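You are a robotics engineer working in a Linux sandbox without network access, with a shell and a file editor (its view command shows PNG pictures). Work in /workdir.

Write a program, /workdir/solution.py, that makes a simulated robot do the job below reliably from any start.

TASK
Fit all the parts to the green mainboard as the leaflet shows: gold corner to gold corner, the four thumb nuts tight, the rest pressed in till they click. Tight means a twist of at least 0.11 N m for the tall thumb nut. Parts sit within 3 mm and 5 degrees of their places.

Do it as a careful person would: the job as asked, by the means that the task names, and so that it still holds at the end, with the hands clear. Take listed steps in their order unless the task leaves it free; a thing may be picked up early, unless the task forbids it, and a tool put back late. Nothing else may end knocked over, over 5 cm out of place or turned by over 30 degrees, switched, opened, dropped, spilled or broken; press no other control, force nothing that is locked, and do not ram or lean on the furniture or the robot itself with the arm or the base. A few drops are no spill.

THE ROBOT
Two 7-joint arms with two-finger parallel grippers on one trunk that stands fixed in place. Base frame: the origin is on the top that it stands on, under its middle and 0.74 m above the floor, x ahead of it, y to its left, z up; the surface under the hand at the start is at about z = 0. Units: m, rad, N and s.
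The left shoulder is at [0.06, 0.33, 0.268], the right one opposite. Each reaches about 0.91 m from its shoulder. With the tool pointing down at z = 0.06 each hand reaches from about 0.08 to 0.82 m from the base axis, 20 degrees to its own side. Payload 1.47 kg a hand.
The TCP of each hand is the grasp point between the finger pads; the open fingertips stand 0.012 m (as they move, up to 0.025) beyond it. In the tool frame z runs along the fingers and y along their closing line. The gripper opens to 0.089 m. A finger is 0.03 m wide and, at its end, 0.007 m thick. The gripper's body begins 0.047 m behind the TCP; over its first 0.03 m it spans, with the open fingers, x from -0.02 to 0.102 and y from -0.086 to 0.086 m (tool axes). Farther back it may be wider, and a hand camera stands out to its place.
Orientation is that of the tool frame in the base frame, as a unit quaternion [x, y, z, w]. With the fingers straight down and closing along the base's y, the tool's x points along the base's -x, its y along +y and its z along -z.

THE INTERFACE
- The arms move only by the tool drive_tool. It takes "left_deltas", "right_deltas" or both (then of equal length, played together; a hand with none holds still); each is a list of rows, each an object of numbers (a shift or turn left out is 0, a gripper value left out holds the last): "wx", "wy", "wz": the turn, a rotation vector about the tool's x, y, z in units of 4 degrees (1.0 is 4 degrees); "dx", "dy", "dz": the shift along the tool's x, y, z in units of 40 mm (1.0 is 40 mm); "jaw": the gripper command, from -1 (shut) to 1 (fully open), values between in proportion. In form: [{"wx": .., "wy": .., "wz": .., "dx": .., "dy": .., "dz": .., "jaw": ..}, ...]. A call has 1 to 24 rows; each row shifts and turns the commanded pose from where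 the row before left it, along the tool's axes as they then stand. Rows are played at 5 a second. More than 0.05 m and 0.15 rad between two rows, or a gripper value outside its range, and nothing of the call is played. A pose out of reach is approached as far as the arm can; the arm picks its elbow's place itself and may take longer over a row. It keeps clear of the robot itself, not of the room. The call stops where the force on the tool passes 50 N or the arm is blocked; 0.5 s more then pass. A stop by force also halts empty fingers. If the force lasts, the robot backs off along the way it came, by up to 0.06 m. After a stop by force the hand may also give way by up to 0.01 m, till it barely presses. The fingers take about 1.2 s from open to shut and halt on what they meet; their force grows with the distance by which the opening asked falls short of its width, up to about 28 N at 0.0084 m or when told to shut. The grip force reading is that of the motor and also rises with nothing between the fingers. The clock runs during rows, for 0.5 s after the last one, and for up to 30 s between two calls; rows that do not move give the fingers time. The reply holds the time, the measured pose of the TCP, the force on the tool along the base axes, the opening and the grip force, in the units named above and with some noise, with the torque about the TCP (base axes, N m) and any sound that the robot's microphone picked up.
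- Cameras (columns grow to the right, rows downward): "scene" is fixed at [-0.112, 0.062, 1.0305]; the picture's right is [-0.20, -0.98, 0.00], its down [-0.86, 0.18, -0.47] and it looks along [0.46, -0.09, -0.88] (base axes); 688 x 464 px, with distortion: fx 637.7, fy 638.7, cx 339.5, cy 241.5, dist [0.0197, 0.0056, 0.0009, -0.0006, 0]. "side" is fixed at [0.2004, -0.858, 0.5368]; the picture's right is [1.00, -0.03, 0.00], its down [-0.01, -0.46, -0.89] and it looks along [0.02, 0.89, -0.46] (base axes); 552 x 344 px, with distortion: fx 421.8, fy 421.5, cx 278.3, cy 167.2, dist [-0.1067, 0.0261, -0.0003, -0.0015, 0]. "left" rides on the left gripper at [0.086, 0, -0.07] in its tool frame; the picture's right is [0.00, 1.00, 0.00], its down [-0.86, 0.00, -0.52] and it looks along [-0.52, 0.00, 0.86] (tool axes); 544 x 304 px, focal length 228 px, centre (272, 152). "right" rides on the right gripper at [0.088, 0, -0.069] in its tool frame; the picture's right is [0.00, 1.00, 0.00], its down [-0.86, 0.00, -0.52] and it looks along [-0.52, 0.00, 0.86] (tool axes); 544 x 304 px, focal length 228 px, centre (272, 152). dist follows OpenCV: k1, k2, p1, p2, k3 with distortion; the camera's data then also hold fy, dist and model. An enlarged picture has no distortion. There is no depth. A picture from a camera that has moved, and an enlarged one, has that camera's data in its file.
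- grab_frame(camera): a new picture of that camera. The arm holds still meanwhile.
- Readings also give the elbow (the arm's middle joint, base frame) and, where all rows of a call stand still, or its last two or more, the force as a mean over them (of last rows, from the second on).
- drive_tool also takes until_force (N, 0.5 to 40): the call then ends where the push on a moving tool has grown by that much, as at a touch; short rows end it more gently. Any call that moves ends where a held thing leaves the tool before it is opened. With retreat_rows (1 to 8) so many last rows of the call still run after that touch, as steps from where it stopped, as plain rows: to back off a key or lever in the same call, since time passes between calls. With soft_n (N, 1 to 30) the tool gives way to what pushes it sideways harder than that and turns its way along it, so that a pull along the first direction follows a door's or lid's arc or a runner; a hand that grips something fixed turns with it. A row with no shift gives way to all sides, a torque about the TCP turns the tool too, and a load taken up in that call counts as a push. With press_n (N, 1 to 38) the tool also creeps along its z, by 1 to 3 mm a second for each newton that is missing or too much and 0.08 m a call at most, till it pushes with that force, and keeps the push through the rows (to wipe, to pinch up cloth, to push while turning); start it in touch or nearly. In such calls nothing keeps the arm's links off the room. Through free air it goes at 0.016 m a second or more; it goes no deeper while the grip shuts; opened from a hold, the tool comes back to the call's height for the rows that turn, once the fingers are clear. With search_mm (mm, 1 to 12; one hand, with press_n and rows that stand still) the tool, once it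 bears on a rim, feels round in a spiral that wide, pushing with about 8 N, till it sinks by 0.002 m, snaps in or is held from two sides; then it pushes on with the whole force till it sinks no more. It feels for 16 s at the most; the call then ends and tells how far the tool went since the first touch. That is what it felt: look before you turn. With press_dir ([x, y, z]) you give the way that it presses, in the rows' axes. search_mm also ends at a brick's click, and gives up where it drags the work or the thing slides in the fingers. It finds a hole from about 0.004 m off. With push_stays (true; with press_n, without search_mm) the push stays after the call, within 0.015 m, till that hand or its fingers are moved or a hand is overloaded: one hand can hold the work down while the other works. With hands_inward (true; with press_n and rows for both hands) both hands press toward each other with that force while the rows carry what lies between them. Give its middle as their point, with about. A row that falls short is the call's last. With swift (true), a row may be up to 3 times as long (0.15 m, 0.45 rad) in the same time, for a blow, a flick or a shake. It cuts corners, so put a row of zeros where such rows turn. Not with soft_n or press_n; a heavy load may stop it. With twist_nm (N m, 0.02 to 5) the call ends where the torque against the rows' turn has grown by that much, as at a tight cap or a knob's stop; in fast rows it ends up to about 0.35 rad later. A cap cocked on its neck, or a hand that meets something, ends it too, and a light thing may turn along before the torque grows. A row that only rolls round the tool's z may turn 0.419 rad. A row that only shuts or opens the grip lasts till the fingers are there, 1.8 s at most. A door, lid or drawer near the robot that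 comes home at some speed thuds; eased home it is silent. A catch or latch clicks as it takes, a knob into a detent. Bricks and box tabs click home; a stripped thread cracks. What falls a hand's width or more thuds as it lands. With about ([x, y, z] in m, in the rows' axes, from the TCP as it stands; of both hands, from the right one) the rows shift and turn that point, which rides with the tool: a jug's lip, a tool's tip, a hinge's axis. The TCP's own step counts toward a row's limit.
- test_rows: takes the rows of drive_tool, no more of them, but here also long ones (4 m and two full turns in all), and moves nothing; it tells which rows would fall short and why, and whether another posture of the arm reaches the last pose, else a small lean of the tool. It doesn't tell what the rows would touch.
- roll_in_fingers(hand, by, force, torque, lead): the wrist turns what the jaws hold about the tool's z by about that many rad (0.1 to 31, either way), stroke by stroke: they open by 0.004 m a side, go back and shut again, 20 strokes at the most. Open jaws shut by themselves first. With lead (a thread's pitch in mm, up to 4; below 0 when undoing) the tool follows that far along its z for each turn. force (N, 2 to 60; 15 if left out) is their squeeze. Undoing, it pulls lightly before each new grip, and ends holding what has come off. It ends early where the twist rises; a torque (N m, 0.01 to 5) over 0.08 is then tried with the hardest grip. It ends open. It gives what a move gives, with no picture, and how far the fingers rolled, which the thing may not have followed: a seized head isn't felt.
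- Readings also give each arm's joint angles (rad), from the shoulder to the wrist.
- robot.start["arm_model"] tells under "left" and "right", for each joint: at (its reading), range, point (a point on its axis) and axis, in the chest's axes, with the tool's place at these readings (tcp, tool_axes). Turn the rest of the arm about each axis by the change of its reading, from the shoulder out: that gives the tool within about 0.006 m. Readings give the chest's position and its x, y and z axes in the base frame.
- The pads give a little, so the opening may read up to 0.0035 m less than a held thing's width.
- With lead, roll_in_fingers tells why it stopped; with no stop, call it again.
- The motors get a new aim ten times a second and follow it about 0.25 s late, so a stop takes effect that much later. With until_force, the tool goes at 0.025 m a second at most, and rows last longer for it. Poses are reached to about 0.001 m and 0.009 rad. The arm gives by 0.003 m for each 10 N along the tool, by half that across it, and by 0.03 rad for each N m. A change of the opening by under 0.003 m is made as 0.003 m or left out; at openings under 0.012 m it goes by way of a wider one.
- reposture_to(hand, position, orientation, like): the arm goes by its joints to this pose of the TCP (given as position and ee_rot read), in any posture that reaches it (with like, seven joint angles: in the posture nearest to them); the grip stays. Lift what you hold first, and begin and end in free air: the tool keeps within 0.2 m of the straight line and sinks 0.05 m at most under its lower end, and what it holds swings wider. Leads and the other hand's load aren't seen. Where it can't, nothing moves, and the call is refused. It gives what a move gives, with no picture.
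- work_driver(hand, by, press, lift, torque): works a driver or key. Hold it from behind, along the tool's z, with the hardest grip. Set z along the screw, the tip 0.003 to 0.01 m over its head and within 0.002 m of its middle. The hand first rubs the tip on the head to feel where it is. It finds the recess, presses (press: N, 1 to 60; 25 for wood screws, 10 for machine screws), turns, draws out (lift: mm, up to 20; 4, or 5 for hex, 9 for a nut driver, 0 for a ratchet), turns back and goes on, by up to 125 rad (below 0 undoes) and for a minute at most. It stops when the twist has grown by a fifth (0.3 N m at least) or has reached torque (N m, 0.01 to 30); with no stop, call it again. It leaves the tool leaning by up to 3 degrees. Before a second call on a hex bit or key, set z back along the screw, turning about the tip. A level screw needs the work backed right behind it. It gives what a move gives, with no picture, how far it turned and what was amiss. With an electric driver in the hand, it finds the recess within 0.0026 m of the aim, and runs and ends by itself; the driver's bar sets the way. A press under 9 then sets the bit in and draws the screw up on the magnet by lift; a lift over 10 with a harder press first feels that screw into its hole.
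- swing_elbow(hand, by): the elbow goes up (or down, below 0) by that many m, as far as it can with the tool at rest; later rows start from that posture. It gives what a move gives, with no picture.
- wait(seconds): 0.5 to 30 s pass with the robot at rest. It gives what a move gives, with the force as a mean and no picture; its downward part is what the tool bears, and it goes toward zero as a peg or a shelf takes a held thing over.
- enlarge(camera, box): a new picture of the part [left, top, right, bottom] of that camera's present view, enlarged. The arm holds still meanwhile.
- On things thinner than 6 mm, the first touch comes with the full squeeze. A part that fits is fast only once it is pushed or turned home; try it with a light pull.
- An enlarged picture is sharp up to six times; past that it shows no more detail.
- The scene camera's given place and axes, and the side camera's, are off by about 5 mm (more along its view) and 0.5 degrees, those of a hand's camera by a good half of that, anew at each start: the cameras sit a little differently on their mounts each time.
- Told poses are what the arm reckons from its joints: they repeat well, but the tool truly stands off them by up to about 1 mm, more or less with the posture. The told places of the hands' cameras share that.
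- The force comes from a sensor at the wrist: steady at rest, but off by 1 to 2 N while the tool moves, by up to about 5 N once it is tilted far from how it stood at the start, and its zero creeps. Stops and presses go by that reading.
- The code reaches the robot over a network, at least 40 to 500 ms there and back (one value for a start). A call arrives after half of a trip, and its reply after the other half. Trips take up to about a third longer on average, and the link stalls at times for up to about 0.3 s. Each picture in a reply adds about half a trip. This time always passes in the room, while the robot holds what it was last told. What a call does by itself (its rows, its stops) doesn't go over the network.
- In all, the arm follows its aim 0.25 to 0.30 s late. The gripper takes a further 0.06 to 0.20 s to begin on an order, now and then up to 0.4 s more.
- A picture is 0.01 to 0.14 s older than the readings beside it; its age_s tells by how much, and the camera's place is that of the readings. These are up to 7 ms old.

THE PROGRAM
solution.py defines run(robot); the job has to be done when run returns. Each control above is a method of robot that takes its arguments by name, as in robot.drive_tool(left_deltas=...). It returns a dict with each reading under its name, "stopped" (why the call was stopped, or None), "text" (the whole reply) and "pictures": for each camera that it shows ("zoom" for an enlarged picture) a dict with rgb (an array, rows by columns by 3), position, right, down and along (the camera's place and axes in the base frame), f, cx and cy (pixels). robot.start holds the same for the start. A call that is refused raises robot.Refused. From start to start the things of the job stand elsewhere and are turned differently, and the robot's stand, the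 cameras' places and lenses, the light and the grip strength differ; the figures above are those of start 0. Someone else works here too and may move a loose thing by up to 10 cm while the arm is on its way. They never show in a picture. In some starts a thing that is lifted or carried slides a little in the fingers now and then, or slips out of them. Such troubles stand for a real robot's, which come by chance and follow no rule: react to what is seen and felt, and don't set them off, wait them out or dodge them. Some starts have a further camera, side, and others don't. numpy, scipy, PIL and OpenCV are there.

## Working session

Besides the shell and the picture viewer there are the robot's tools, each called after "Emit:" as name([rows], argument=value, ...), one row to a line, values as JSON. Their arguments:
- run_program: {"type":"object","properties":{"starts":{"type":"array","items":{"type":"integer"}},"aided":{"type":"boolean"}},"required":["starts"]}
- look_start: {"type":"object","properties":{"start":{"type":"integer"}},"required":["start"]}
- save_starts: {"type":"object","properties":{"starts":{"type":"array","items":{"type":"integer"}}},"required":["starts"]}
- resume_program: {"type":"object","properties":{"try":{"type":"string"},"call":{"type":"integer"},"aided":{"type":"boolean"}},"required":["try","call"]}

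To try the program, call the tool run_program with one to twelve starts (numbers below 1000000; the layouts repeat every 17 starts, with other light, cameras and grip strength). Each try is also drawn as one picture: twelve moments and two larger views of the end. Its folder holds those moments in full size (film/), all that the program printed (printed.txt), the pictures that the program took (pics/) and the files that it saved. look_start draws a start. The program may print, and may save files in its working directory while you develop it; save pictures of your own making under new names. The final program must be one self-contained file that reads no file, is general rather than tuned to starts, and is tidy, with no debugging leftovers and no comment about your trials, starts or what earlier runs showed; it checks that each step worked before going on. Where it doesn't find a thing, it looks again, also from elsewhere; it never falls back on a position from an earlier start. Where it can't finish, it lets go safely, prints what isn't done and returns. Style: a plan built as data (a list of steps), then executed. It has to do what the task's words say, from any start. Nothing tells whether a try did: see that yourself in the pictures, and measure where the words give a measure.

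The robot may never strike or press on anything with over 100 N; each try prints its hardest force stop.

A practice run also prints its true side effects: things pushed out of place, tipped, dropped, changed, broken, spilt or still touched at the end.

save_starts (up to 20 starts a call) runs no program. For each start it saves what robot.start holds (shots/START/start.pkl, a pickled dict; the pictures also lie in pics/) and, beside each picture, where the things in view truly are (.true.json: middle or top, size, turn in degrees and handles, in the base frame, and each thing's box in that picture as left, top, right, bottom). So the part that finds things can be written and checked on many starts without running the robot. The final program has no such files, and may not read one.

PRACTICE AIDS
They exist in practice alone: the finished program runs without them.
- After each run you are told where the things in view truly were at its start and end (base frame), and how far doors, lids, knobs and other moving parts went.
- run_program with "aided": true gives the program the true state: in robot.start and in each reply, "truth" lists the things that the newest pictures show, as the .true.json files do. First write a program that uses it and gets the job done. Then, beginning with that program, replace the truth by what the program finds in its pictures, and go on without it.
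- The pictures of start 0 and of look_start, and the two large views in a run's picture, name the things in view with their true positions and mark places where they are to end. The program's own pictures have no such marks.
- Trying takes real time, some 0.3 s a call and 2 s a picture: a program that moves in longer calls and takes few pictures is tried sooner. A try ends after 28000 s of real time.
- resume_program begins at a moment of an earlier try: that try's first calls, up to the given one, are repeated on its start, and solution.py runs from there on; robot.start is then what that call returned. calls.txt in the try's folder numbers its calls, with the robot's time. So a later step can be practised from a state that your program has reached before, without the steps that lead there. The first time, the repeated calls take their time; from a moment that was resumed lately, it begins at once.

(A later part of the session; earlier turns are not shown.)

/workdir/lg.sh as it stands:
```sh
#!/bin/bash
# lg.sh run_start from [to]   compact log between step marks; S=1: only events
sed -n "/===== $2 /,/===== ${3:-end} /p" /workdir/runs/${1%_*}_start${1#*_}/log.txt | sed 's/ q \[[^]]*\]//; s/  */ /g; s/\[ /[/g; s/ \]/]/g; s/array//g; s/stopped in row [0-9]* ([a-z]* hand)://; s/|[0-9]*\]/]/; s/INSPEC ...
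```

Emit:
run_program(starts=[0,3,6,8,10,11,12,13], aided=true)

```text
start 0: the program ran to its end; ended at 728 s after 310 calls; force stops 0; side effects: rig network is still touched; picture: runs/019_start0/film.png
truly, at the start (base frame, m): copper heat sink middle [0.164, -0.264, 0.017], turned 95.0 degrees; new processor middle [0.24, 0.299, 0.024], turned -90.0 degrees; tall thumb nut middle [0.271, -0.314, 0.015], turned -42.0 degrees; tall thumb nut middle [0.203, -0.19, 0.02], turned 176.0 degrees; tall thumb nut middle [0.163, -0.057, 0.009], turned -141.0 degrees; tall thumb nut middle [0.251, -0.204, 0.02], turned 10.0 degrees; red memory stick middle [0.272, 0.172, 0.028], turned -90.0 degrees; red memory stick middle [0.272, 0.2, 0.028], turned -90.0 degrees; red memory stick middle [0.272, 0.228, 0.028], turned -90.0 degrees; red memory stick middle [0.272, 0.256, 0.028], turned -90.0 degrees; graphics card middle [0.373, 0.24, 0.047], turned -90.0 degrees; network card middle [0.448, 0.299, 0.02], turned 5.0 degrees; narrow heat sink middle [0.333, -0.175, 0.016], turned -13.0 degrees; blue heat sink middle [0.345, -0.264, 0.02], turned -90.0 degrees; boot module middle [0.405, -0.164, 0.031], turned -90.0 degrees; security module middle [0.438, -0.245, 0.015], turned 121.0 degrees
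truly, at the end (base frame, m): copper heat sink middle [0.164, -0.264, 0.017], turned 95.0 degrees; new processor middle [0.24, 0.299, 0.024], turned -90.0 degrees; tall thumb nut middle [0.271, -0.315, 0.015], turned -43.0 degrees; tall thumb nut middle [0.203, -0.19, 0.02], turned 176.0 degrees; tall thumb nut middle [0.163, -0.057, 0.009], turned -141.0 degrees; tall thumb nut middle [0.251, -0.204, 0.02], turned 10.0 degrees; red memory stick middle [0.272, 0.172, 0.028], turned -90.0 degrees; red memory stick middle [0.272, 0.2, 0.028], turned -90.0 degrees; red memory stick middle [0.272, 0.228, 0.028], turned -90.0 degrees; red memory stick middle [0.272, 0.256, 0.028], turned -90.0 degrees; graphics card middle [0.351, -0.04, 0.064], turned -90.0 degrees; network card middle [0.333, 0.421, 0.359], turned -160.0 degrees; narrow heat sink middle [0.333, -0.175, 0.016], turned -13.0 degrees; blue heat sink middle [0.345, -0.264, 0.02], turned -90.0 degrees; boot module middle [0.375, 0.109, 0.049], turned -91.0 degrees; security module middle [0.091, -0.02, 0.005], turned 121.0 degrees
setback: the security module had to be moved to a place with more room
setback: the fingers did not get round the security module
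setback: the security module is not where it was seen
setback: the beeper does not go in
setback: no free way for the right arm to a place where it can wait
setback: the beeper slipped out of the fingers
setback: the network card had to be moved to a place with more room
setback: the network card had to be moved to a place with more room
setback: no free way for the right arm to a place where it can wait
setback: no free way for the right arm to a place where it can wait
setback: no free way for the right arm to a place where it can wait
setback: no free way for the right arm to a place where it can wait
failed [12, 14, 17] clock 727.9 cpu 107

start 3: the program ran to its end; ended at 612 s after 276 calls; force stops 0; side effects: none; picture: runs/019_start3/film.png
truly, at the start (base frame, m): copper heat sink middle [0.209, -0.158, 0.027], turned 89.0 degrees; new processor middle [0.19, 0.349, 0.024], turned -90.0 degrees; tall thumb nut middle [0.102, 0.01, 0.009], turned -118.0 degrees; tall thumb nut middle [0.121, -0.111, 0.009], turned -116.0 degrees; tall thumb nut middle [0.118, -0.074, 0.01], turned -128.0 degrees; tall thumb nut middle [0.234, -0.28, 0.013], turned -107.0 degrees; red memory stick middle [0.222, 0.222, 0.028], turned -90.0 degrees; red memory stick middle [0.222, 0.25, 0.028], turned -90.0 degrees; red memory stick middle [0.222, 0.278, 0.028], turned -90.0 degrees; red memory stick middle [0.222, 0.306, 0.028], turned -90.0 degrees; graphics card middle [0.323, 0.29, 0.047], turned -90.0 degrees; network card middle [0.371, 0.286, 0.042], turned -90.0 degrees; narrow heat sink middle [0.295, -0.134, 0.021], turned -90.0 degrees; blue heat sink middle [0.293, -0.23, 0.02], turned -115.0 degrees; boot module middle [0.355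, -0.114, 0.031], turned -90.0 degrees; security module middle [0.322, -0.162, 0.015], turned 104.0 degrees
truly, at the end (base frame, m): copper heat sink middle [0.21, -0.158, 0.027], turned 89.0 degrees; new processor middle [0.19, 0.349, 0.024], turned -90.0 degrees; tall thumb nut middle [0.1, 0.009, 0.008], turned -77.0 degrees; tall thumb nut middle [0.121, -0.111, 0.009], turned -116.0 degrees; tall thumb nut middle [0.118, -0.074, 0.01], turned -128.0 degrees; tall thumb nut middle [0.232, -0.28, 0.013], turned -167.0 degrees; red memory stick middle [0.222, 0.222, 0.028], turned -90.0 degrees; red memory stick middle [0.222, 0.25, 0.028], turned -90.0 degrees; red memory stick middle [0.222, 0.278, 0.028], turned -90.0 degrees; red memory stick middle [0.222, 0.306, 0.028], turned -90.0 degrees; graphics card middle [0.301, 0.009, 0.064], turned -90.0 degrees; network card middle [0.339, -0.023, 0.059], turned -90.0 degrees; narrow heat sink middle [0.295, -0.134, 0.021], turned -90.0 degrees; blue heat sink middle [0.293, -0.23, 0.02], turned -115.0 degrees; boot module middle [0.326, 0.159, 0.048], turned -91.0 degrees; security module middle [0.312, -0.187, 0.015], turned -165.0 degrees
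setback: the security module had to be moved to a place with more room
setback: the security module had to be moved to a place with more room
setback: the security module had to be moved to a place with more room
setback: the beeper is not where it was seen
setback: the fingers did not get round the beeper
setback: the beeper is no longer as it was seen
failed [12, 14] clock 612.0 cpu 119

start 6: the program ran to its end; ended at 534 s after 270 calls; force stops 0; side effects: none; picture: runs/019_start6/film.png
truly, at the start (base frame, m): copper heat sink middle [0.101, -0.19, 0.017], turned 48.0 degrees; new processor middle [0.19, 0.349, 0.024], turned -90.0 degrees; tall thumb nut middle [0.217, -0.164, 0.02], turned 169.0 degrees; tall thumb nut middle [0.21, -0.283, 0.009], turned -178.0 degrees; tall thumb nut middle [0.095, -0.023, 0.009], turned 51.0 degrees; tall thumb nut middle [0.193, -0.108, 0.02], turned -133.0 degrees; red memory stick middle [0.222, 0.222, 0.028], turned -90.0 degrees; red memory stick middle [0.222, 0.25, 0.028], turned -90.0 degrees; red memory stick middle [0.222, 0.278, 0.028], turned -90.0 degrees; red memory stick middle [0.222, 0.306, 0.028], turned -90.0 degrees; graphics card middle [0.323, 0.29, 0.047], turned -90.0 degrees; network card middle [0.371, 0.286, 0.042], turned -90.0 degrees; narrow heat sink middle [0.295, -0.134, 0.021], turned -90.0 degrees; blue heat sink middle [0.295, -0.214, 0.02], turned -90.0 degrees; boot module middle [0.355, -0.114, 0.031], turned -90.0 degrees; security module middle [0.407, -0.223, 0.011], turned 61.0 degrees
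truly, at the end (base frame, m): copper heat sink middle [0.101, -0.19, 0.017], turned 48.0 degrees; new processor middle [0.19, 0.349, 0.024], turned -90.0 degrees; tall thumb nut middle [0.217, -0.164, 0.02], turned 169.0 degrees; tall thumb nut middle [0.21, -0.283, 0.009], turned -178.0 degrees; tall thumb nut middle [0.095, -0.023, 0.009], turned 51.0 degrees; tall thumb nut middle [0.193, -0.108, 0.02], turned -133.0 degrees; red memory stick middle [0.222, 0.222, 0.028], turned -90.0 degrees; red memory stick middle [0.222, 0.25, 0.028], turned -90.0 degrees; red memory stick middle [0.222, 0.278, 0.028], turned -90.0 degrees; red memory stick middle [0.222, 0.306, 0.028], turned -90.0 degrees; graphics card middle [0.301, 0.01, 0.064], turned -90.0 degrees; network card middle [0.339, -0.023, 0.059], turned -90.0 degrees; narrow heat sink middle [0.295, -0.134, 0.021], turned -90.0 degrees; blue heat sink middle [0.295, -0.214, 0.02], turned -90.0 degrees; boot module middle [0.325, 0.159, 0.048], turned -91.0 degrees; security module middle [0.367, 0.009, 0.045], turned 88.0 degrees
setback: the beeper had to be moved to a place with more room
failed [] clock 534.2 cpu 93

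start 8: the program ran to its end; ended at 719 s after 356 calls; force stops 0; side effects: none; picture: runs/019_start8/film.png
truly, at the start (base frame, m): copper heat sink middle [0.177, -0.193, 0.021], turned 56.0 degrees; new processor middle [0.24, 0.299, 0.024], turned -90.0 degrees; tall thumb nut middle [0.146, -0.3, 0.009], turned 86.0 degrees; tall thumb nut middle [0.139, -0.054, 0.009], turned 41.0 degrees; tall thumb nut middle [0.241, -0.294, 0.02], turned -136.0 degrees; tall thumb nut middle [0.164, -0.006, 0.009], turned 165.0 degrees; red memory stick middle [0.272, 0.172, 0.028], turned -90.0 degrees; red memory stick middle [0.272, 0.2, 0.028], turned -90.0 degrees; red memory stick middle [0.272, 0.228, 0.028], turned -90.0 degrees; red memory stick middle [0.272, 0.256, 0.028], turned -90.0 degrees; graphics card middle [0.373, 0.24, 0.047], turned -90.0 degrees; network card middle [0.453, 0.294, 0.018], turned 109.0 degrees; narrow heat sink middle [0.458, -0.179, 0.006], turned -90.0 degrees; blue heat sink middle [0.345, -0.264, 0.02], turned -90.0 degrees; boot module middle [0.405, -0.164, 0.031], turned -90.0 degrees; security module middle [0.454, -0.29, 0.01], turned -101.0 degrees
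truly, at the end (base frame, m): copper heat sink middle [0.176, -0.193, 0.021], turned 57.0 degrees; new processor middle [0.24, 0.299, 0.024], turned -90.0 degrees; tall thumb nut middle [0.146, -0.3, 0.009], turned 86.0 degrees; tall thumb nut middle [0.139, -0.054, 0.009], turned 41.0 degrees; tall thumb nut middle [0.241, -0.294, 0.02], turned -136.0 degrees; tall thumb nut middle [0.164, -0.006, 0.009], turned 165.0 degrees; red memory stick middle [0.272, 0.172, 0.028], turned -90.0 degrees; red memory stick middle [0.272, 0.2, 0.028], turned -90.0 degrees; red memory stick middle [0.272, 0.228, 0.028], turned -90.0 degrees; red memory stick middle [0.272, 0.256, 0.028], turned -90.0 degrees; graphics card middle [0.351, -0.04, 0.064], turned -90.0 degrees; network card middle [0.39, -0.073, 0.059], turned -90.0 degrees; narrow heat sink middle [0.458, -0.179, 0.006], turned -90.0 degrees; blue heat sink middle [0.345, -0.264, 0.02], turned -90.0 degrees; boot module middle [0.377, 0.109, 0.048], turned -89.0 degrees; security module middle [0.417, -0.042, 0.045], turned 89.0 degrees
setback: the security module had to be moved to a place with more room
setback: the beeper does not go home
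setback: the beeper does not go home
setback: the beeper does not go home
failed [14] clock 718.9 cpu 86

start 10: the program ran to its end; ended at 568 s after 309 calls; force stops 0; side effects: none; picture: runs/019_start10/film.png
truly, at the start (base frame, m): copper heat sink middle [0.265, -0.238, 0.027], turned -90.0 degrees; new processor middle [0.24, 0.249, 0.024], turned -90.0 degrees; tall thumb nut middle [0.167, -0.282, 0.009], turned 4.0 degrees; tall thumb nut middle [0.238, -0.321, 0.02], turned 117.0 degrees; tall thumb nut middle [0.285, -0.306, 0.031], turned -90.0 degrees; tall thumb nut middle [0.159, -0.341, 0.009], turned 168.0 degrees; red memory stick middle [0.272, 0.122, 0.028], turned -90.0 degrees; red memory stick middle [0.272, 0.15, 0.028], turned -90.0 degrees; red memory stick middle [0.272, 0.178, 0.028], turned -90.0 degrees; red memory stick middle [0.272, 0.206, 0.028], turned -90.0 degrees; graphics card middle [0.373, 0.19, 0.047], turned -90.0 degrees; network card middle [0.48, 0.187, 0.01], turned -114.0 degrees; narrow heat sink middle [0.451, -0.312, 0.014], turned -110.0 degrees; blue heat sink middle [0.347, -0.235, 0.02], turned -55.0 degrees; boot module middle [0.405, -0.214, 0.031], turned -90.0 degrees; security module middle [0.452, -0.205, 0.012], turned 91.0 degrees
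truly, at the end (base frame, m): copper heat sink middle [0.265, -0.238, 0.027], turned -90.0 degrees; new processor middle [0.24, 0.249, 0.024], turned -90.0 degrees; tall thumb nut middle [0.167, -0.282, 0.009], turned 4.0 degrees; tall thumb nut middle [0.238, -0.321, 0.02], turned 117.0 degrees; tall thumb nut middle [0.285, -0.306, 0.031], turned -90.0 degrees; tall thumb nut middle [0.159, -0.341, 0.009], turned 168.0 degrees; red memory stick middle [0.272, 0.122, 0.028], turned -90.0 degrees; red memory stick middle [0.272, 0.15, 0.028], turned -90.0 degrees; red memory stick middle [0.272, 0.178, 0.028], turned -90.0 degrees; red memory stick middle [0.272, 0.206, 0.028], turned -90.0 degrees; graphics card middle [0.35, -0.091, 0.064], turned -90.0 degrees; network card middle [0.389, -0.124, 0.059], turned -90.0 degrees; narrow heat sink middle [0.452, -0.312, 0.014], turned -110.0 degrees; blue heat sink middle [0.347, -0.235, 0.02], turned -55.0 degrees; boot module middle [0.376, 0.059, 0.048], turned -89.0 degrees; security module middle [0.416, -0.092, 0.045], turned -88.0 degrees
setback: the beeper has turned in the fingers
setback: the left arm was stopped: stopped (left hand): the arm was blocked (forearm on something outside); the commanded pose is now the measured one
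setback: the beeper does not go in
setback: the network card had to be moved to a place with more room
failed [14] clock 568.0 cpu 91

start 11: the program ran to its end; ended at 864 s after 432 calls; force stops 0; side effects: none; picture: runs/019_start11/film.png
truly, at the start (base frame, m): copper heat sink middle [0.265, -0.088, 0.027], turned -90.0 degrees; new processor middle [0.24, 0.399, 0.024], turned -90.0 degrees; tall thumb nut middle [0.298, -0.229, 0.01], turned -86.0 degrees; tall thumb nut middle [0.298, -0.156, 0.02], turned 155.0 degrees; tall thumb nut middle [0.134, -0.195, 0.009], turned 116.0 degrees; tall thumb nut middle [0.14, -0.013, 0.009], turned -104.0 degrees; red memory stick middle [0.272, 0.272, 0.028], turned -90.0 degrees; red memory stick middle [0.272, 0.3, 0.028], turned -90.0 degrees; red memory stick middle [0.272, 0.328, 0.028], turned -90.0 degrees; red memory stick middle [0.272, 0.356, 0.028], turned -90.0 degrees; graphics card middle [0.453, 0.413, 0.021], turned 133.0 degrees; network card middle [0.448, 0.294, 0.02], turned 76.0 degrees; narrow heat sink middle [0.367, -0.078, 0.016], turned 60.0 degrees; blue heat sink middle [0.441, -0.15, 0.02], turned 99.0 degrees; boot module middle [0.405, -0.064, 0.031], turned -90.0 degrees; security module middle [0.361, -0.144, 0.015], turned -136.0 degrees
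truly, at the end (base frame, m): copper heat sink middle [0.265, -0.088, 0.027], turned -90.0 degrees; new processor middle [0.24, 0.399, 0.024], turned -90.0 degrees; tall thumb nut middle [0.298, -0.229, 0.01], turned -86.0 degrees; tall thumb nut middle [0.298, -0.156, 0.02], turned 155.0 degrees; tall thumb nut middle [0.134, -0.195, 0.009], turned 116.0 degrees; tall thumb nut middle [0.139, -0.01, 0.01], turned 171.0 degrees; red memory stick middle [0.272, 0.272, 0.028], turned -90.0 degrees; red memory stick middle [0.272, 0.3, 0.028], turned -90.0 degrees; red memory stick middle [0.272, 0.328, 0.028], turned -90.0 degrees; red memory stick middle [0.272, 0.356, 0.028], turned -90.0 degrees; graphics card middle [0.351, 0.06, 0.064], turned -90.0 degrees; network card middle [0.389, 0.027, 0.059], turned -90.0 degrees; narrow heat sink middle [0.367, -0.077, 0.016], turned 60.0 degrees; blue heat sink middle [0.441, -0.15, 0.02], turned 99.0 degrees; boot module middle [0.377, 0.21, 0.049], turned -90.0 degrees; security module middle [0.417, 0.059, 0.044], turned 92.0 degrees
setback: the security module slipped out of the fingers
setback: the beeper does not go home
setback: the beeper does not go home
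setback: the beeper does not go home
setback: the robot refused reposture_to: it found no way there; nothing moved
setback: the robot refused reposture_to: it found no way there; nothing moved
failed [14] clock 863.6 cpu 107

start 12: the program ran to its end; ended at 552 s after 280 calls; force stops 0; side effects: none; picture: runs/019_start12/film.png
truly, at the start (base frame, m): copper heat sink middle [0.215, -0.138, 0.027], turned -90.0 degrees; new processor middle [0.19, 0.349, 0.024], turned -90.0 degrees; tall thumb nut middle [0.239, -0.241, 0.02], turned -132.0 degrees; tall thumb nut middle [0.089, -0.052, 0.009], turned -118.0 degrees; tall thumb nut middle [0.217, -0.276, 0.013], turned -128.0 degrees; tall thumb nut middle [0.117, -0.172, 0.009], turned -29.0 degrees; red memory stick middle [0.222, 0.222, 0.028], turned -90.0 degrees; red memory stick middle [0.222, 0.25, 0.028], turned -90.0 degrees; red memory stick middle [0.222, 0.278, 0.028], turned -90.0 degrees; red memory stick middle [0.222, 0.306, 0.028], turned -90.0 degrees; graphics card middle [0.323, 0.29, 0.047], turned -90.0 degrees; network card middle [0.389, 0.34, 0.02], turned -41.0 degrees; narrow heat sink middle [0.295, -0.134, 0.021], turned -90.0 degrees; blue heat sink middle [0.393, -0.189, 0.02], turned 70.0 degrees; boot module middle [0.355, -0.114, 0.031], turned -90.0 degrees; security module middle [0.312, -0.193, 0.015], turned -62.0 degrees
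truly, at the end (base frame, m): copper heat sink middle [0.215, -0.138, 0.027], turned -90.0 degrees; new processor middle [0.19, 0.349, 0.024], turned -90.0 degrees; tall thumb nut middle [0.239, -0.241, 0.02], turned -132.0 degrees; tall thumb nut middle [0.089, -0.052, 0.009], turned -118.0 degrees; tall thumb nut middle [0.219, -0.277, 0.013], turned -71.0 degrees; tall thumb nut middle [0.117, -0.172, 0.009], turned -29.0 degrees; red memory stick middle [0.222, 0.222, 0.028], turned -90.0 degrees; red memory stick middle [0.222, 0.25, 0.028], turned -90.0 degrees; red memory stick middle [0.222, 0.278, 0.028], turned -90.0 degrees; red memory stick middle [0.222, 0.306, 0.028], turned -90.0 degrees; graphics card middle [0.301, 0.01, 0.064], turned -90.0 degrees; network card middle [0.273, -0.219, 0.029], turned -23.0 degrees; narrow heat sink middle [0.295, -0.134, 0.021], turned -90.0 degrees; blue heat sink middle [0.393, -0.189, 0.02], turned 70.0 degrees; boot module middle [0.326, 0.159, 0.048], turned -90.0 degrees; security module middle [0.367, 0.008, 0.044], turned -89.0 degrees
setback: the network card had to be moved to a place with more room
setback: the network card had to be moved to a place with more room
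setback: the robot refused reposture_to: it found no way there; nothing moved
failed [17] clock 551.6 cpu 101

start 13: the program ran to its end; ended at 536 s after 298 calls; force stops 0; side effects: none; picture: runs/019_start13/film.png
truly, at the start (base frame, m): copper heat sink middle [0.146, -0.195, 0.015], turned 110.0 degrees; new processor middle [0.24, 0.399, 0.024], turned -90.0 degrees; tall thumb nut middle [0.245, -0.242, 0.01], turned -66.0 degrees; tall thumb nut middle [0.142, -0.047, 0.009], turned 59.0 degrees; tall thumb nut middle [0.192, -0.052, 0.02], turned 94.0 degrees; tall thumb nut middle [0.272, -0.055, 0.02], turned -169.0 degrees; red memory stick middle [0.272, 0.272, 0.028], turned -90.0 degrees; red memory stick middle [0.272, 0.3, 0.028], turned -90.0 degrees; red memory stick middle [0.272, 0.328, 0.028], turned -90.0 degrees; red memory stick middle [0.272, 0.356, 0.028], turned -90.0 degrees; graphics card middle [0.451, 0.434, 0.019], turned -12.0 degrees; network card middle [0.421, 0.336, 0.042], turned -90.0 degrees; narrow heat sink middle [0.345, -0.084, 0.021], turned -90.0 degrees; blue heat sink middle [0.348, -0.18, 0.02], turned -14.0 degrees; boot module middle [0.405, -0.064, 0.031], turned -90.0 degrees; security module middle [0.432, -0.163, 0.015], turned 18.0 degrees
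truly, at the end (base frame, m): copper heat sink middle [0.146, -0.195, 0.015], turned 110.0 degrees; new processor middle [0.24, 0.399, 0.024], turned -90.0 degrees; tall thumb nut middle [0.245, -0.242, 0.01], turned -66.0 degrees; tall thumb nut middle [0.142, -0.047, 0.009], turned 59.0 degrees; tall thumb nut middle [0.192, -0.052, 0.02], turned 94.0 degrees; tall thumb nut middle [0.272, -0.055, 0.02], turned -169.0 degrees; red memory stick middle [0.272, 0.272, 0.028], turned -90.0 degrees; red memory stick middle [0.272, 0.3, 0.028], turned -90.0 degrees; red memory stick middle [0.272, 0.328, 0.028], turned -90.0 degrees; red memory stick middle [0.272, 0.356, 0.028], turned -90.0 degrees; graphics card middle [0.35, 0.06, 0.064], turned -90.0 degrees; network card middle [0.389, 0.027, 0.059], turned -90.0 degrees; narrow heat sink middle [0.345, -0.084, 0.021], turned -90.0 degrees; blue heat sink middle [0.348, -0.18, 0.02], turned -14.0 degrees; boot module middle [0.376, 0.209, 0.048], turned -89.0 degrees; security module middle [0.262, -0.135, 0.026], turned 90.0 degrees
setback: the security module had to be moved to a place with more room
setback: the robot refused reposture_to: it found no way there; nothing moved
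setback: the security module slipped out of the fingers
failed [12] clock 535.5 cpu 89
```

```bash
cd /workdir; grep -h -e PUSHED -e CHECK -e PRESSED -e SETBACK -e "=====" runs/019_start{6,8}/log.txt | sed 's/  */ /g' | cut -c1-150
```

```text
[122|45] ===== 12 clock 122.5 pic 25
[195|51] PUSHED True [0.12 1.46 0.63]
[199|51] CHECK security module 0.72 [50.2 97.8 28.8] r[ -0.1 -1.9 178.2] [ 1.09 -0.03 2.19] True 38
[199|51] ===== 14 clock 198.8 pic 38
[255|64] SETBACK the beeper had to be moved to a place with more room 41
[346|76] PUSHED True [0.24 1.18 0.45]
[349|76] CHECK beeper 0.91 [-99.6 94.1 30. ] r[ -0.1 1.8 -179.9] [0.45 1.16 1.16] True 54
[349|76] ===== 15 clock 349.0 pic 54
[391|79] PUSHED True [0.45 1.15 0.34]
[394|79] CHECK boot module 0.73 [-102. 55.2 29. ] r[ 4.8 -0.8 179.3] [2.1 0.21 3.15] True 63
[394|79] ===== 16 clock 394.0 pic 63
[461|87] PUSHED True [ 0.78 -0.43 0.23]
[465|87] CHECK graphics card 0.64 [36.6 26.4 29.5] r[-0.3 -0.1 0. ] [0.73 0.48 0.27] True 72
[465|87] ===== 17 clock 465.3 pic 72
[520|93] PUSHED True [0.61 1.09 0.2 ]
[524|93] CHECK network card 0.70 [75.4 64.5 30.3] r[ 0.4 -0. 0.1] [0.62 1.28 0.4 ] True 81
[524|93] ===== end clock 523.5 pic 81
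[96|42] ===== 12 clock 95.9 pic 22
[154|56] SETBACK the security module had to be moved to a place with more room 25
[204|60] PUSHED True [0.43 0.61 0.43]
[209|60] CHECK security module 0.75 [51.2 97. 29.2] r[ -0.1 -2.9 179.4] [0.17 0.4 1.95] True 34
[209|60] ===== 14 clock 208.6 pic 34
[257|67] PUSHED True [1.91 2.51 0.67]
[260|67] CHECK beeper 0.76 [-100.2 94.5 31. ] r[ -0.4 -0.5 180. ] [0.54 2.16 0.41] True 43
[284|67] PRESSED False [-0.43 0.14 1. ]
[288|68] CHECK beeper 0.85 [-99.5 94. 29.7] r[ -0.2 -0.3 179.9] [0.52 0.91 0.28] False 45
[310|68] PRESSED False [-0.63 0.04 -0.45]
[315|68] CHECK beeper 0.86 [-99.6 94.1 29.8] r[ -0.5 -0.5 180. ] [0.43 1.04 0.46] False 47
[337|68] PRESSED False [-0.63 0.34 -0.63]
[341|68] CHECK beeper 0.86 [-99.4 94. 29.8] r[ -1.3 -0.8 180. ] [0.64 1. 0.97] False 49
[341|68] SETBACK the beeper does not go home 49
[341|68] CHECK beeper 0.87 [-99.4 94. 29.7] r[ -0.9 -0.9 180. ] [0.58 0.86 0.82] False 51
[364|68] PRESSED False [-0.83 0.44 -0.6 ]
[368|69] CHECK beeper 0.86 [-99.5 94.1 29.8] r[ 1.7 0.3 -179.9] [0.54 0.98 1.08] False 53
[390|69] PRESSED False [-0.13 -0.26 -0.48]
[394|69] CHECK beeper 0.85 [-99.4 94. 29.6] r[ 1.8 0.3 -179.9] [0.6 0.84 1.17] False 55
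[415|69] PRESSED False [-0.33 0.34 -0.42]
[420|69] CHECK beeper 0.85 [-99.6 94.2 29.9] r[ 1.4 0.1 -179.9] [0.46 1.06 0.91] False 57
[420|69] SETBACK the beeper does not go home 57
[426|70] CHECK beeper 0.50 [-99.1 94. 30.7] r[ -0.2 0.3 -179.9] [0.92 1.85 0.23] False 59
[444|70] PRESSED False [-0.47 0.35 -0.07]
[449|70] CHECK beeper 0.88 [-100.1 94.1 29.8] r[ -0.9 -0. -179.9] [0.17 0.99 0.57] False 61
[468|70] PRESSED False [-0.47 -0.35 -0.83]
[473|70] CHECK beeper 0.87 [-100.1 94.3 29.8] r[ 0.5 -0.7 180. ] [0.36 0.99 0.55] False 63
[493|70] PRESSED False [-0.47 -0.25 -0.93]
[498|71] CHECK beeper 0.86 [-100.2 94.4 29.9] r[ 1.6 -0.3 179.8] [0.4 1.07 1.05] False 65
[498|71] SETBACK the beeper does not go home 65
[503|71] ===== 15 clock 502.8 pic 65
[546|74] PUSHED True [1.3 1.73 0.91]
[550|74] CHECK boot module 0.79 [-100.6 55.6 30.5] r[ -10. -2.7 -179.4] [0.73 1.72 6.62] True 74
[576|74] PRESSED False [0.07 0.23 1.3 ]
[580|75] CHECK boot module 0.65 [-99.9 54.9 29. ] r[ 0.4 -4.4 -179.6] [1.1 0.23 2.81] False 76
[580|75] ===== 16 clock 580.5 pic 76
[627|78] PUSHED True [0.2 1.61 0.5 ]
[630|79] CHECK graphics card 0.67 [36.6 26.9 30.1] r[ 0.3 -0.1 0. ] [0.44 1.12 0.31] True 85
[630|79] ===== 17 clock 630.5 pic 85
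[710|86] PUSHED True [0.36 1.1 0.27]
[713|86] CHECK network card 0.67 [74.9 64.1 30.3] r[-0. -0.2 -0. ] [0.14 1.33 0.17] True 98
[713|86] ===== end clock 712.9 pic 98
```

```bash
cd /workdir; grep -h -e CHECK runs/01[679]_start*/log.txt | sed 's/  */ /g; s/^\[[0-9|]*\] CHECK //' | sort | awk '{print}' | cut -c1-110 | grep -v beeper; grep -h TRUTH runs/019*/log.txt | sed 's/  */ /g; s/^\[[0-9|]*\] TRUTH //' | sort | uniq | cut -c1-90
```

```text
blue heat sink 0.70 [-50.9 66.3 29.3] r[ -0.2 0.4 -179.9] [0.29 0.33 0.35] True 39
blue heat sink 0.78 [-50.8 66. 29.4] r[ 0.2 -0.2 -179.9] [0.17 0.37 0.2 ] True 45
boot module 0.58 [-101.5 55.5 29.3] r[ -3.6 -0. -179.4] [1.56 0.46 2.37] True 65
boot module 0.62 [-101. 56.5 28.9] r[ 3.7 -1.2 178.3] [1.08 0.14 3.02] True 65
boot module 0.65 [-99.9 54.9 29. ] r[ 0.4 -4.4 -179.6] [1.1 0.23 2.81] False 76
boot module 0.66 [-102. 55.7 29.3] r[ 5.1 2. 179.8] [2.06 0.46 3.49] True 81
boot module 0.68 [-101.2 56.8 29.4] r[ 1.4 -1. 179.5] [1.47 0.58 1.21] True 63
boot module 0.69 [-100. 55.8 28.9] r[ -0.8 1.8 -179.4] [0.18 0.11 1.39] True 72
boot module 0.72 [-100.7 54.9 30. ] r[ 3.5 2.7 179.1] [1.3 1.21 2.97] True 72
boot module 0.73 [-102. 55.2 29. ] r[ 4.8 -0.8 179.3] [2.1 0.21 3.15] True 63
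boot module 0.79 [-100.6 55.6 30.5] r[ -10. -2.7 -179.4] [0.73 1.72 6.62] True 74
copper heat sink 0.69 [ 30.8 -40. 37.2] r[ 0.3 0.1 -179.9] [0.25 0.04 0.23] False 71
copper heat sink 0.72 [ 31.6 -40.6 37.3] r[ 0.5 0. 179.9] [0.8 0.12 0.35] False 61
graphics card 0.58 [36.5 26.4 29.7] r[-0.2 0.3 0. ] [0.79 0.7 0.35] True 74
graphics card 0.61 [36.2 26.8 29.9] r[ 0.5 -0. 0.3] [0.86 0.93 0.62] True 81
graphics card 0.62 [36.4 26.8 30. ] r[ 0.2 0.2 -0.1] [0.67 0.97 0.35] True 97
graphics card 0.63 [36.3 26.6 29.5] r[-0. -0. -0.1] [0.75 0.53 0.07] True 72
graphics card 0.64 [36.6 26.4 29.5] r[-0.3 -0.1 0. ] [0.73 0.48 0.27] True 72
graphics card 0.65 [36.6 26.5 29.7] r[ 0.5 0.1 -0. ] [0.61 0.66 0.55] True 78
graphics card 0.66 [36.5 26.2 29.6] r[-0.9 0. 0.1] [0.93 0.59 0.92] True 81
graphics card 0.67 [36.6 26.9 30.1] r[ 0.3 -0.1 0. ] [0.44 1.12 0.31] True 85
licence key 0.64 [ 4.9 94.1 29.7] r[ -0. -1.9 -178.2] [0.11 0.94 2.19] True 59
licence key 0.65 [ 5.2 93.4 29.1] r[ -0.2 -1.3 -178.9] [0.66 0.28 1.4 ] True 109
licence key 0.65 [ 5.3 93.2 29. ] r[ -0.6 -2.2 -179.2] [0.88 0.19 1.63] True 74
licence key 0.66 [ 4.4 93.3 29. ] r[ -1.2 1.3 -179.4] [0.87 0.21 1.28] True 90
licence key 0.66 [ 4.6 93.4 29.2] r[ -1.9 -0.9 -179.9] [0.7 0.39 1.34] True 69
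licence key 0.67 [ 4.4 94.2 29.9] r[ -3.1 -1.4 -178.6] [0.65 1.14 2.59] True 101
memory stick 0.66 [-56.1 -38.2 28.9] r[ 0.3 -1.3 -0.1] [ 0.96 -0.13 1.35] True 41
memory stick 0.73 [-32.5 -38.2 29.1] r[ 0.3 -0.6 0.4] [0.54 0.08 0.79] True 30
memory stick 0.73 [-56.9 -38.1 29.3] r[-0. 0.2 -0.2] [0.16 0.29 0.27] True 43
memory stick 0.76 [-57.1 -38.2 29.3] r[-0.1 0.5 -0.1] [0.2 0.29 0.47] True 48
memory stick 0.77 [-32.7 -37.8 29.1] r[ 0.2 -0.4 0.1] [0.36 0.11 0.47] True 31
memory stick 0.78 [-33.2 -38. 29.2] r[0.2 0.8 0.2] [0.25 0.18 0.9 ] True 39
memory stick 0.78 [-33.2 -38. 29.3] r[0.1 0.6 0.1] [0.24 0.28 0.64] True 34
memory stick 0.79 [-33.5 -37.9 29.4] r[0.2 0.9 0.2] [0.54 0.39 0.97] True 40
memory stick 0.80 [-57. -38.1 29.3] r[-0.2 -0.1 -0.3] [0.07 0.35 0.39] True 51
memory stick 0.81 [-57.4 -38. 29.4] r[ 0. 0.8 -0. ] [0.39 0.42 0.8 ] True 41
memory stick 0.82 [-33.6 -37.6 29.4] r[0.1 0.9 0.1] [0.76 0.45 0.88] True 32
narrow heat sink 0.70 [ 31.2 -98.8 29.3] r[ 0. 0.2 -179.8] [0.87 0.28 0.22] True 58
narrow heat sink 0.78 [ 31.2 -98.6 29.2] r[ 0.2 0.5 -179.8] [0.64 0.22 0.35] True 50
network card 0.56 [75.1 63.9 29.9] r[-0.1 -0.1 -0.1] [0.09 0.87 0.18] True 262
network card 0.61 [74.9 64. 30.1] r[-0.1 0.1 -0.1] [0.06 1.05 0.12] True 110
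network card 0.63 [75.4 64.2 30. ] r[ 0.2 -0.2 0.1] [0.5 0.95 0.28] True 212
network card 0.64 [75.7 64.5 30.2] r[0.4 0. 0.2] [0.88 1.23 0.45] True 156
network card 0.66 [75.6 64.5 30.1] r[ 0.2 -0.2 0. ] [0.75 1.15 0.31] True 87
network card 0.67 [74.9 64.1 30.3] r[-0. -0.2 -0. ] [0.14 1.33 0.17] True 98
network card 0.67 [75.2 63.8 29.8] r[-0.1 -0. 0.1] [0.23 0.79 0.12] True 83
network card 0.67 [75.3 64.1 29.7] r[ 0. 0.1 -0.2] [0.27 0.72 0.21] True 199
network card 0.70 [75.1 64.5 30.2] r[ 0.6 0.1 -0.1] [0.56 1.16 0.66] True 97
network card 0.70 [75.4 64.5 30.3] r[ 0.4 -0. 0.1] [0.62 1.28 0.4 ] True 81
processor 0.59 [ 31.1 -39.7 33.2] r[-0.3 0.3 0.3] [0.34 0.97 0.55] False 30
processor 0.62 [ 31.1 -39.8 33.1] r[-0.1 -0.1 -0.3] [0.18 0.86 0.37] False 36
security module 0.68 [51.3 96.2 29.2] r[-0.3 0.7 0.6] [0.85 0.41 1. ] True 33
security module 0.72 [50.2 97.8 28.8] r[ -0.1 -1.9 178.2] [ 1.09 -0.03 2.19] True 38
security module 0.75 [50.9 96.9 28.7] r[ 0.9 -0. 1.7] [ 0.16 -0.09 1.94] True 41
security module 0.75 [51.2 97. 29.2] r[ -0.1 -2.9 179.4] [0.17 0.4 1.95] True 34
security module 0.77 [51.3 95.7 29. ] r[-1.5 0.2 -0.1] [1.36 0.18 1.51] True 33
thumb nut 0.46 [ -2.3 -69.1 43.8] r[ 0.3 -0.5 -60. ] [ 0.72 -0.44 0.54] True 86
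thumb nut 0.46 [ -2.9 -69.5 46.8] r[ -0.5 -0.1 -60. ] [0.47 2.65 0.49] False 84
thumb nut 0.50 [ -3.1 -69.6 47.4] r[ -0.8 0. -60.1] [0.6 3.21 0.74] False 79
thumb nut 0.52 [ -2.8 -69.6 43.7] r[ -0.9 -0.2 -60. ] [ 0.66 -0.49 0.89] True 81
boot module [-100. 56.4 48. ] -91.0 0
boot module [-100.4 56.2 48. ] -90.0 0
boot module [-101.2 58. 48. ] -90.0 1
boot module [-98.6 56.2 48. ] -89.0 2
boot module [-98.7 56.3 48. ] -89.0 2
boot module [-99.1 55.6 49. ] -91.0 1
boot module [-99.2 54.7 48. ] -91.0 2
boot module [-99.3 57.6 48. ] -89.0 1
graphics card [48.6 31.1 64. ] -90.0 0
graphics card [48.8 31.7 64. ] -90.0 0
graphics card [49.7 31.2 64. ] -90.0 0
graphics card [49.8 30.6 64. ] -90.0 0
graphics card [49.9 31.2 64. ] -90.0 0
graphics card [50. 31.4 64. ] -90.0 0
graphics card [50.3 30.6 64. ] -90.0 1
graphics card [51.3 30.2 64. ] -90.0 0
network card [277.6 3.1 29. ] -23.0 68
network card [380.5 -93.7 53. ] -130.0 90
network card [81.8 69.7 59. ] -90.0 0
network card [82. 69.3 59. ] -90.0 0
network card [82.8 68.6 59. ] -90.0 0
network card [82.8 70.1 59. ] -90.0 0
network card [83.5 69.5 59. ] -90.0 0
network card [84.3 69.2 59. ] -90.0 0
security module [ 29.2 -228.8 5. ] 121.0 90
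security module [245. -58.2 26. ] 90.0 0
security module [246. 41.3 15. ] -165.0 90
security module [50.7 97.1 44. ] -90.0 1
security module [50.8 96.6 45. ] 88.0 3
security module [50.9 97.7 44. ] 92.0 1
security module [51.9 97.2 45. ] 88.0 2
security module [53.3 96.2 45. ] -88.0 2
```

```bash
cd /workdir; S=1 W=190 ./lg.sh 019_0 12 15
```

```text
[130] ===== 12 clock 129.7 pic 25
[139] PIN security module -> 0.55 [263.1 104.6 14.8] r[32.2 -108.4 -109.2]
[139] PIN licence key -> 0.58 [261.5 84.6 11] r[1.7 0.8 -179.7]
[139] PICK right c7.9 ['Site'] tilt 0/90 18.7 [30.7] [0 -2 19]
[152] CONFIRM 0.74 [0.76 0.96 1] [0.01 -0.15 0.02]
[163] LAY 1.7 [-2.1 -158.3 29.8] r[86.7 157.6 -0.8]
[173]  r [-2 -158.5 31] F [-0.2 0.1 0.1] w18.7  TOUCH 
[178] SETBACK the security module had to be moved to a place with more room 28
[188] PIN security module -> 0.60 [9.4 -176.5 4.6] r[36.3 -107.2 -110.7]
[188] PICK right c5.9 ['Site', 'Sharing'] tilt 3/90 18.7 [30.7, 28.7] [0 -2 -0.2]
[201] CONFIRM 0.84 [0.87 0.93 1] [0.17 0.33 -0.09]
[212] SETBACK the fingers did not get round the security module 31
[226] PIN security module -> 0.06 [-20.9 -118.9 8.6] r[-4 -89 3.5]
[232] PIN security module -> 0.07 [55.6 -126.6 20] r[8.2 -120.3 -20.4]
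[232] SETBACK the security module is not where it was seen 34
[239] TRUTH security module [29.2 -228.8 5] 121.0 90
[239] ===== 14 clock 239.2 pic 34
[247] PIN beeper -> 0.67 [179.2 129.8 18.7] r[47.1 -84.7 56.7]
[247] PIN boot module -> 0.54 [174 84.1 10.6] r[-2.3 0.9 179.5]
[247] PICK right c5.2 ['Site', 'Sharing'] tilt 16/105 16.0 [28.0, 26.0] [-6.4 0 -2]
[263] CONFIRM 0.82 [0.83 0.98 0.99] [0.22 -0.33 0.07]
[273] TAKE c0.8 tilt 0 16.0 [0 -1.6 14.5]
[276] MEET 2.5 [-201.7 -61.7 143.9] r[-21 -51.8 10.2]
[282] INSP 0.81 0.81 [1.21 0.25 0.43] [-0.68 1.84 -0.43] [-202.2 -61.3 144.7] r[-20.6 -50.1 9.1] 39
[286] INSP 0.78 0.78 [-0.24 0.1 -0.02] [-0.62 -0.23 -0.67] [-202 -61.3 144.5] r[-19.8 -50.4 8.6] 41
[312] INSP 0.58 0.59 [-0.56 -1.72 1.09] [-3.86 2.55 -4.59] [-100.4 94.5 49.4] r[2.6 -3.7 4.4] 43
[312] SEAT 0.0 25.0
[318] INSP 0.62 0.62 [-1.05 0.29 0.05] [0.81 0.04 1.2] [-100.2 93.3 39.5] r[-0.1 0.9 -1.3] 45
[324]  l [-96.8 97.2 75.5] F [0.3 -0.6 1.6] w15.5  TOUCH 
[324] DOWN [1.2 7.09 0.27] [-99.3 95 35.9] r[0.2 -0.2 0] 6.900000000000002
[327]  l [-96.8 97.3 75.6] F [1.7 -0.8 1.8] w15.5  TOUCH 
[330]  l [-96.9 97.9 75.5] F [2.4 -0.9 2.4] w15.5  TOUCH 
[330] PUSHED False [1.92 7.09 0.43]
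[330] INSP 0.62 0.62 [-0.08 0.61 -0.27] [0.97 -3.53 11.79] [-99.5 94.7 36.3] r[-3.7 0.6 -11.7] 47
[335] INSP 0.60 0.61 [-0.01 0.11 0.05] [0.1 2.41 2.62] [-101 92.7 38.2] r[1.6 0.7 -2.6] 49
[340]  l [-99.2 94.4 76] F [0 0.1 0.2] w15.5  TOUCH 
[340] DOWN [1.98 7.79 0.5] [-100.8 92.2 36.6] r[-0.4 0.2 0.2] 6.900000000000002
[344]  l [-99.4 95.6 75.6] F [0.2 0.3 0.6] w15.5  TOUCH 
[347]  l [-100.2 98.6 72.8] F [-0.2 -0.1 -0.3] w16.0  TOUCH 
[347] PUSHED False [3.33 4.55 0.76]
[347] INSP 0.30 0.65 [3.05 -0 -1.44] [1.51 -29.15 4.24] [-100.9 90.3 38] r[-28.5 -4.6 -2.8] 51
[352]  l [-100.6 98.1 73] F [-0.1 -0.3 -0.5] w16.0  TOUCH 
[352] INSP 0.68 0.68 [-0.32 -0.14 0.81] [0.23 -1.59 -1.46] [-101.3 89.2 37.5] r[-29.7 -4.9 -1.4] 53
[359]  l [-96.3 86.6 73.8] F [0.4 -0.2 0.6] w16.0  TOUCH (hand on the other arm) 
[361]  l [-96.1 86.3 72.9] F [-1.8 0.7 4.4] w16.0  TOUCH 
[361] DOWN [1.18 8.8 1.42] [-99.8 95.2 37.6] r[-1.4 -0.2 0.1] 6.900000000000002
[363]  l [-96.1 85.9 71.9] F [0.2 -0.1 1.8] w16.0  TOUCH (hand on the other arm) 
[366]  l [-96.4 87.2 71.1] F [1.4 0.8 2.1] w16.0  TOUCH (hand on the other arm) 
[368]  l [-96.6 87.9 69.7] F [2.9 0.8 3.2] w16.0  TOUCH (hand on the other arm) 
[368] PUSHED False [3.29 5.75 0.71]
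[368] INSP 0.62 0.63 [1.25 -0.07 -1.32] [1.88 -13 -3.05] [-99.6 93.5 36.6] r[-13.2 -2.9 4] 55
[372]  l [-96.5 86.7 70.3] F [0.8 0.2 0.1] w16.0  TOUCH (hand on the other arm) 
[372] INSP 0.64 0.64 [0.82 0.43 0.49] [4.64 4.53 -6.01] [-99.4 95.1 37.2] r[-7.8 -1.9 10.9] 57
[382] DOWN [1.72 8.21 11.84] [-99.7 95.7 37] r[-7 -1.5 9.4] 6.900000000000002
[395]  l [-96.6 91.3 69.8] F [0.6 0.3 0.8] w16.0  TOUCH 
[398]  l [-96.9 92.5 68.9] F [0.9 0.3 1.4] w15.5  TOUCH 
[398] PUSHED False [3.09 6.27 23.47]
[398] INSP 0.60 0.61 [0.6 -0.77 -0.68] [-0.5 -6.77 0.05] [-100.1 95.3 36.4] r[-20.1 -4.7 18.7] 59
[403] INSP 0.67 0.65 [0.25 0.58 -0.13] [-0.57 1.02 -0.89] [-99.6 95.1 37.3] r[-12.1 -3.9 11.9] 61
[408]  l [-97.8 86.3 67.6] F [0.7 -0.1 1] w15.5  TOUCH (hand on the other arm) 
[408] DOWN [1.12 6.99 17.94] [-100.9 93.3 35.8] r[-13.3 -3 11.7] 6.900000000000002
[410]  l [-98.2 86.2 67.6] F [0 0.1 1.7] w15.5  TOUCH (hand on the other arm) 
[412]  l [-97.9 86.3 67.4] F [0.5 -0.1 0.3] w15.5  TOUCH (hand on the other arm) 
[415]  l [-97.8 86.2 66.7] F [0.5 -0.4 0.1] w16.0  TOUCH 
[415] PUSHED False [1.14 6.19 17.21]
[415] INSP 0.62 0.70 [0.36 -0.28 -0.47] [5.26 -11.44 -0.27] [-101.5 90.4 36.4] r[-24.4 -0.2 15.1] 63
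[419] SETBACK the beeper does not go in 63
[419] LAY 1.5 [375.8 -125 32.1] r[160.4 -45.7 45.4]
[419] SETBACK no free way for the right arm to a place where it can wait 63
[419] LAY 1.5 [375.8 -125 32.1] r[160.4 -45.7 45.4]
[440]  l [375.1 -124.8 101] F [-0.6 0.4 -0.4] w0.0 stopped (left hand): the held thing left the tool 
[440] SETBACK the beeper slipped out of the fingers 63
[448] ===== 15 clock 447.9 pic 63
```

```bash
cd /workdir; sed -n '/^\[188|/,/^\[214|/p' runs/019_start0/log.txt | sed 's/  */ /g' | cut -c1-200; echo; grep -B6 -A3 "forearm" runs/019_start10/log.txt | sed 's/  */ /g' | cut -c1-260 | head -24
```

```text
[188|52] . l [ -2.7 -154.7 110.1] e [-0.3 0.4 -0.5] 0.3 F [-0.3 0.5 -0.5] w88.7 q [ 1. -0.2 0.1 2.7 0.6 0.8 1.1] 
[188|54] PIN security module [0.59 0.59 0.59 0.57 0.5 0.42] -> 0.60 [ 9.4 -176.5 4.6] r[ 36.3 -107.2 -110.7]
[188|54] PICK right c5.9 ['Site', 'Sharing'] tilt 3/90 18.7 [30.7, 28.7] [ 0. -2. -0.2]
[192|54] . r [430. 19.6 379.9] e [ 0.1 0.4 -0.1] 0.1 F [-0.1 0.1 -0.4] w30.7 q [-0. -0.6 -0.2 2.1 -0.1 1.6 0.2] 
[194|54] . l [-136.8 28.3 246. ] e [-0.4 -0.2 0.5] 0.1 F [-0.3 0.1 -0.4] w88.7 q [ 0.5 -0.4 -0.1 2.4 0.2 1.2 0.6] 
[197|54] . l [-409.4 22.3 379.3] e [ 0.8 0.9 -0.7] 0.2 F [-0.4 0. -0.3] w88.7 q [-0. -0.6 -0.2 2.1 -0.1 1.6 0.2] 
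[199|54] . r [156.9 46.2 232.2] e [-0.2 -0.1 -0.5] 0.2 F [0.2 0.5 0. ] w30.7 q [ 0.5 -0.4 0. 2.4 -0. 1.1 0.5] 
[201|54] . r [ 6.5 -178.6 83.4] e [-0.1 -0. 0.8] 0.5 F [-0.1 0.4 -0.3] w30.7 q [ 1.1 -0.1 0.2 2.7 -0. 0.7 0.8] 
[201|54] CONFIRM 0.84 [0.87 0.93 1. ] [ 0.17 0.33 -0.09]
[206|54] . r [ 8.5 -177.1 28.4] e [ 0.2 -0. 0.7] 0.3 F [ 0.1 0. -0.3] w30.7 q [ 1.1 0. 0.2 2.7 -0.1 0.5 0.8] 
[207|54] . r [ 8.6 -177. 28.5] e [0.3 0.1 0.8] 0.3 F [ 0.1 0. -0.2] w0.0 q [ 1.1 0. 0.2 2.7 -0.1 0.5 0.8] 
[209|54] . r [ 8.6 -177. 28.4] e [0.3 0.1 0.7] 0.3 F [ 0. 0.2 -0.4] w30.7 q [ 1.1 0. 0.2 2.7 -0.1 0.5 0.8] 
[212|54] . r [ 6.5 -178.3 83.7] e [ 0.3 -0. 1.1] 0.3 F [ 0.1 0.2 -0.4] w30.7 q [ 1.1 -0.1 0.2 2.7 0. 0.7 0.7] 
[212|54] SETBACK the fingers did not get round the security module 31
[214|54] . r [155.5 45.1 233.2] e [-1.1 -0.7 -0.5] 0.1 F [ 0.1 0.1 -0.4] w30.7 q [ 0.5 -0.4 0. 2.4 -0. 1.1 0.5] 

[201|57] SEAT 0.0 25.0
[201|57] SETBACK the beeper has turned in the fingers 38
[204|57] . l [-268.1 -120. 236.9] e [ 0.4 -0.3 -0.4] 0.2 F [ 0.1 -1.5 -0.7] w28.8 q [ 0.5 -0.5 0.3 2.5 -0.1 1.8 -1.4] 
[207|57] . l [-460. 20.2 380.6] e [-0.3 -0.1 0.6] 0.3 F [ 0.7 0.3 -0.6] w28.8 q [-0. -0.6 -0.2 2.1 -0.1 1.6 0.2] 
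[208|57] . r [-98.6 94.7 86.3] e [0.3 0.1 0.5] 0.3 F [ 0. 0. -0.2] w16.0 q [ 0.8 0.4 -0. 2. 0. 0.8 1.2] 
[208|57] VIEW left 2.9 1
[213|57] . l [-290.2 -10.4 305.4] e [-105.1 75.7 59.3] 89.2 F [ 0.6 0.6 -0.1] w28.8 q [ 0.7 -1. -0.1 2.6 -0.3 1.3 -1.4] stopped (left hand): the arm was blocked (forearm on something outside) the left forearm leant on something, up to 146 N|hardest press of ba
[213|57] SETBACK the left arm was stopped: stopped (left hand): the arm was blocked (forearm on something outside); the commanded pose is now the measured one 38
[215|57] . l [-459.9 20.7 379.8] e [-0.2 0.4 -0.2] 0.1 F [ 0.6 0.4 -0.3] w28.8 q [-0. -0.6 -0.2 2.1 -0.1 1.6 0.2] hardest press of base, trunk or arm so far: 137 N|stops so far: 1
[215|57] LAY 1.5 [-138.8 -161.5 36.1] r[149.8 98.8 -1.6]
[217|58] . r [-98.7 95.2 286.9] e [-0.3 0. 0.7] 0.1 F [0. 0. 0.1] w16.0 q [0.8 0.2 0. 1.7 0. 1.3 1.2] hardest press of base, trunk or arm so far: 137 N|stops so far: 1
```

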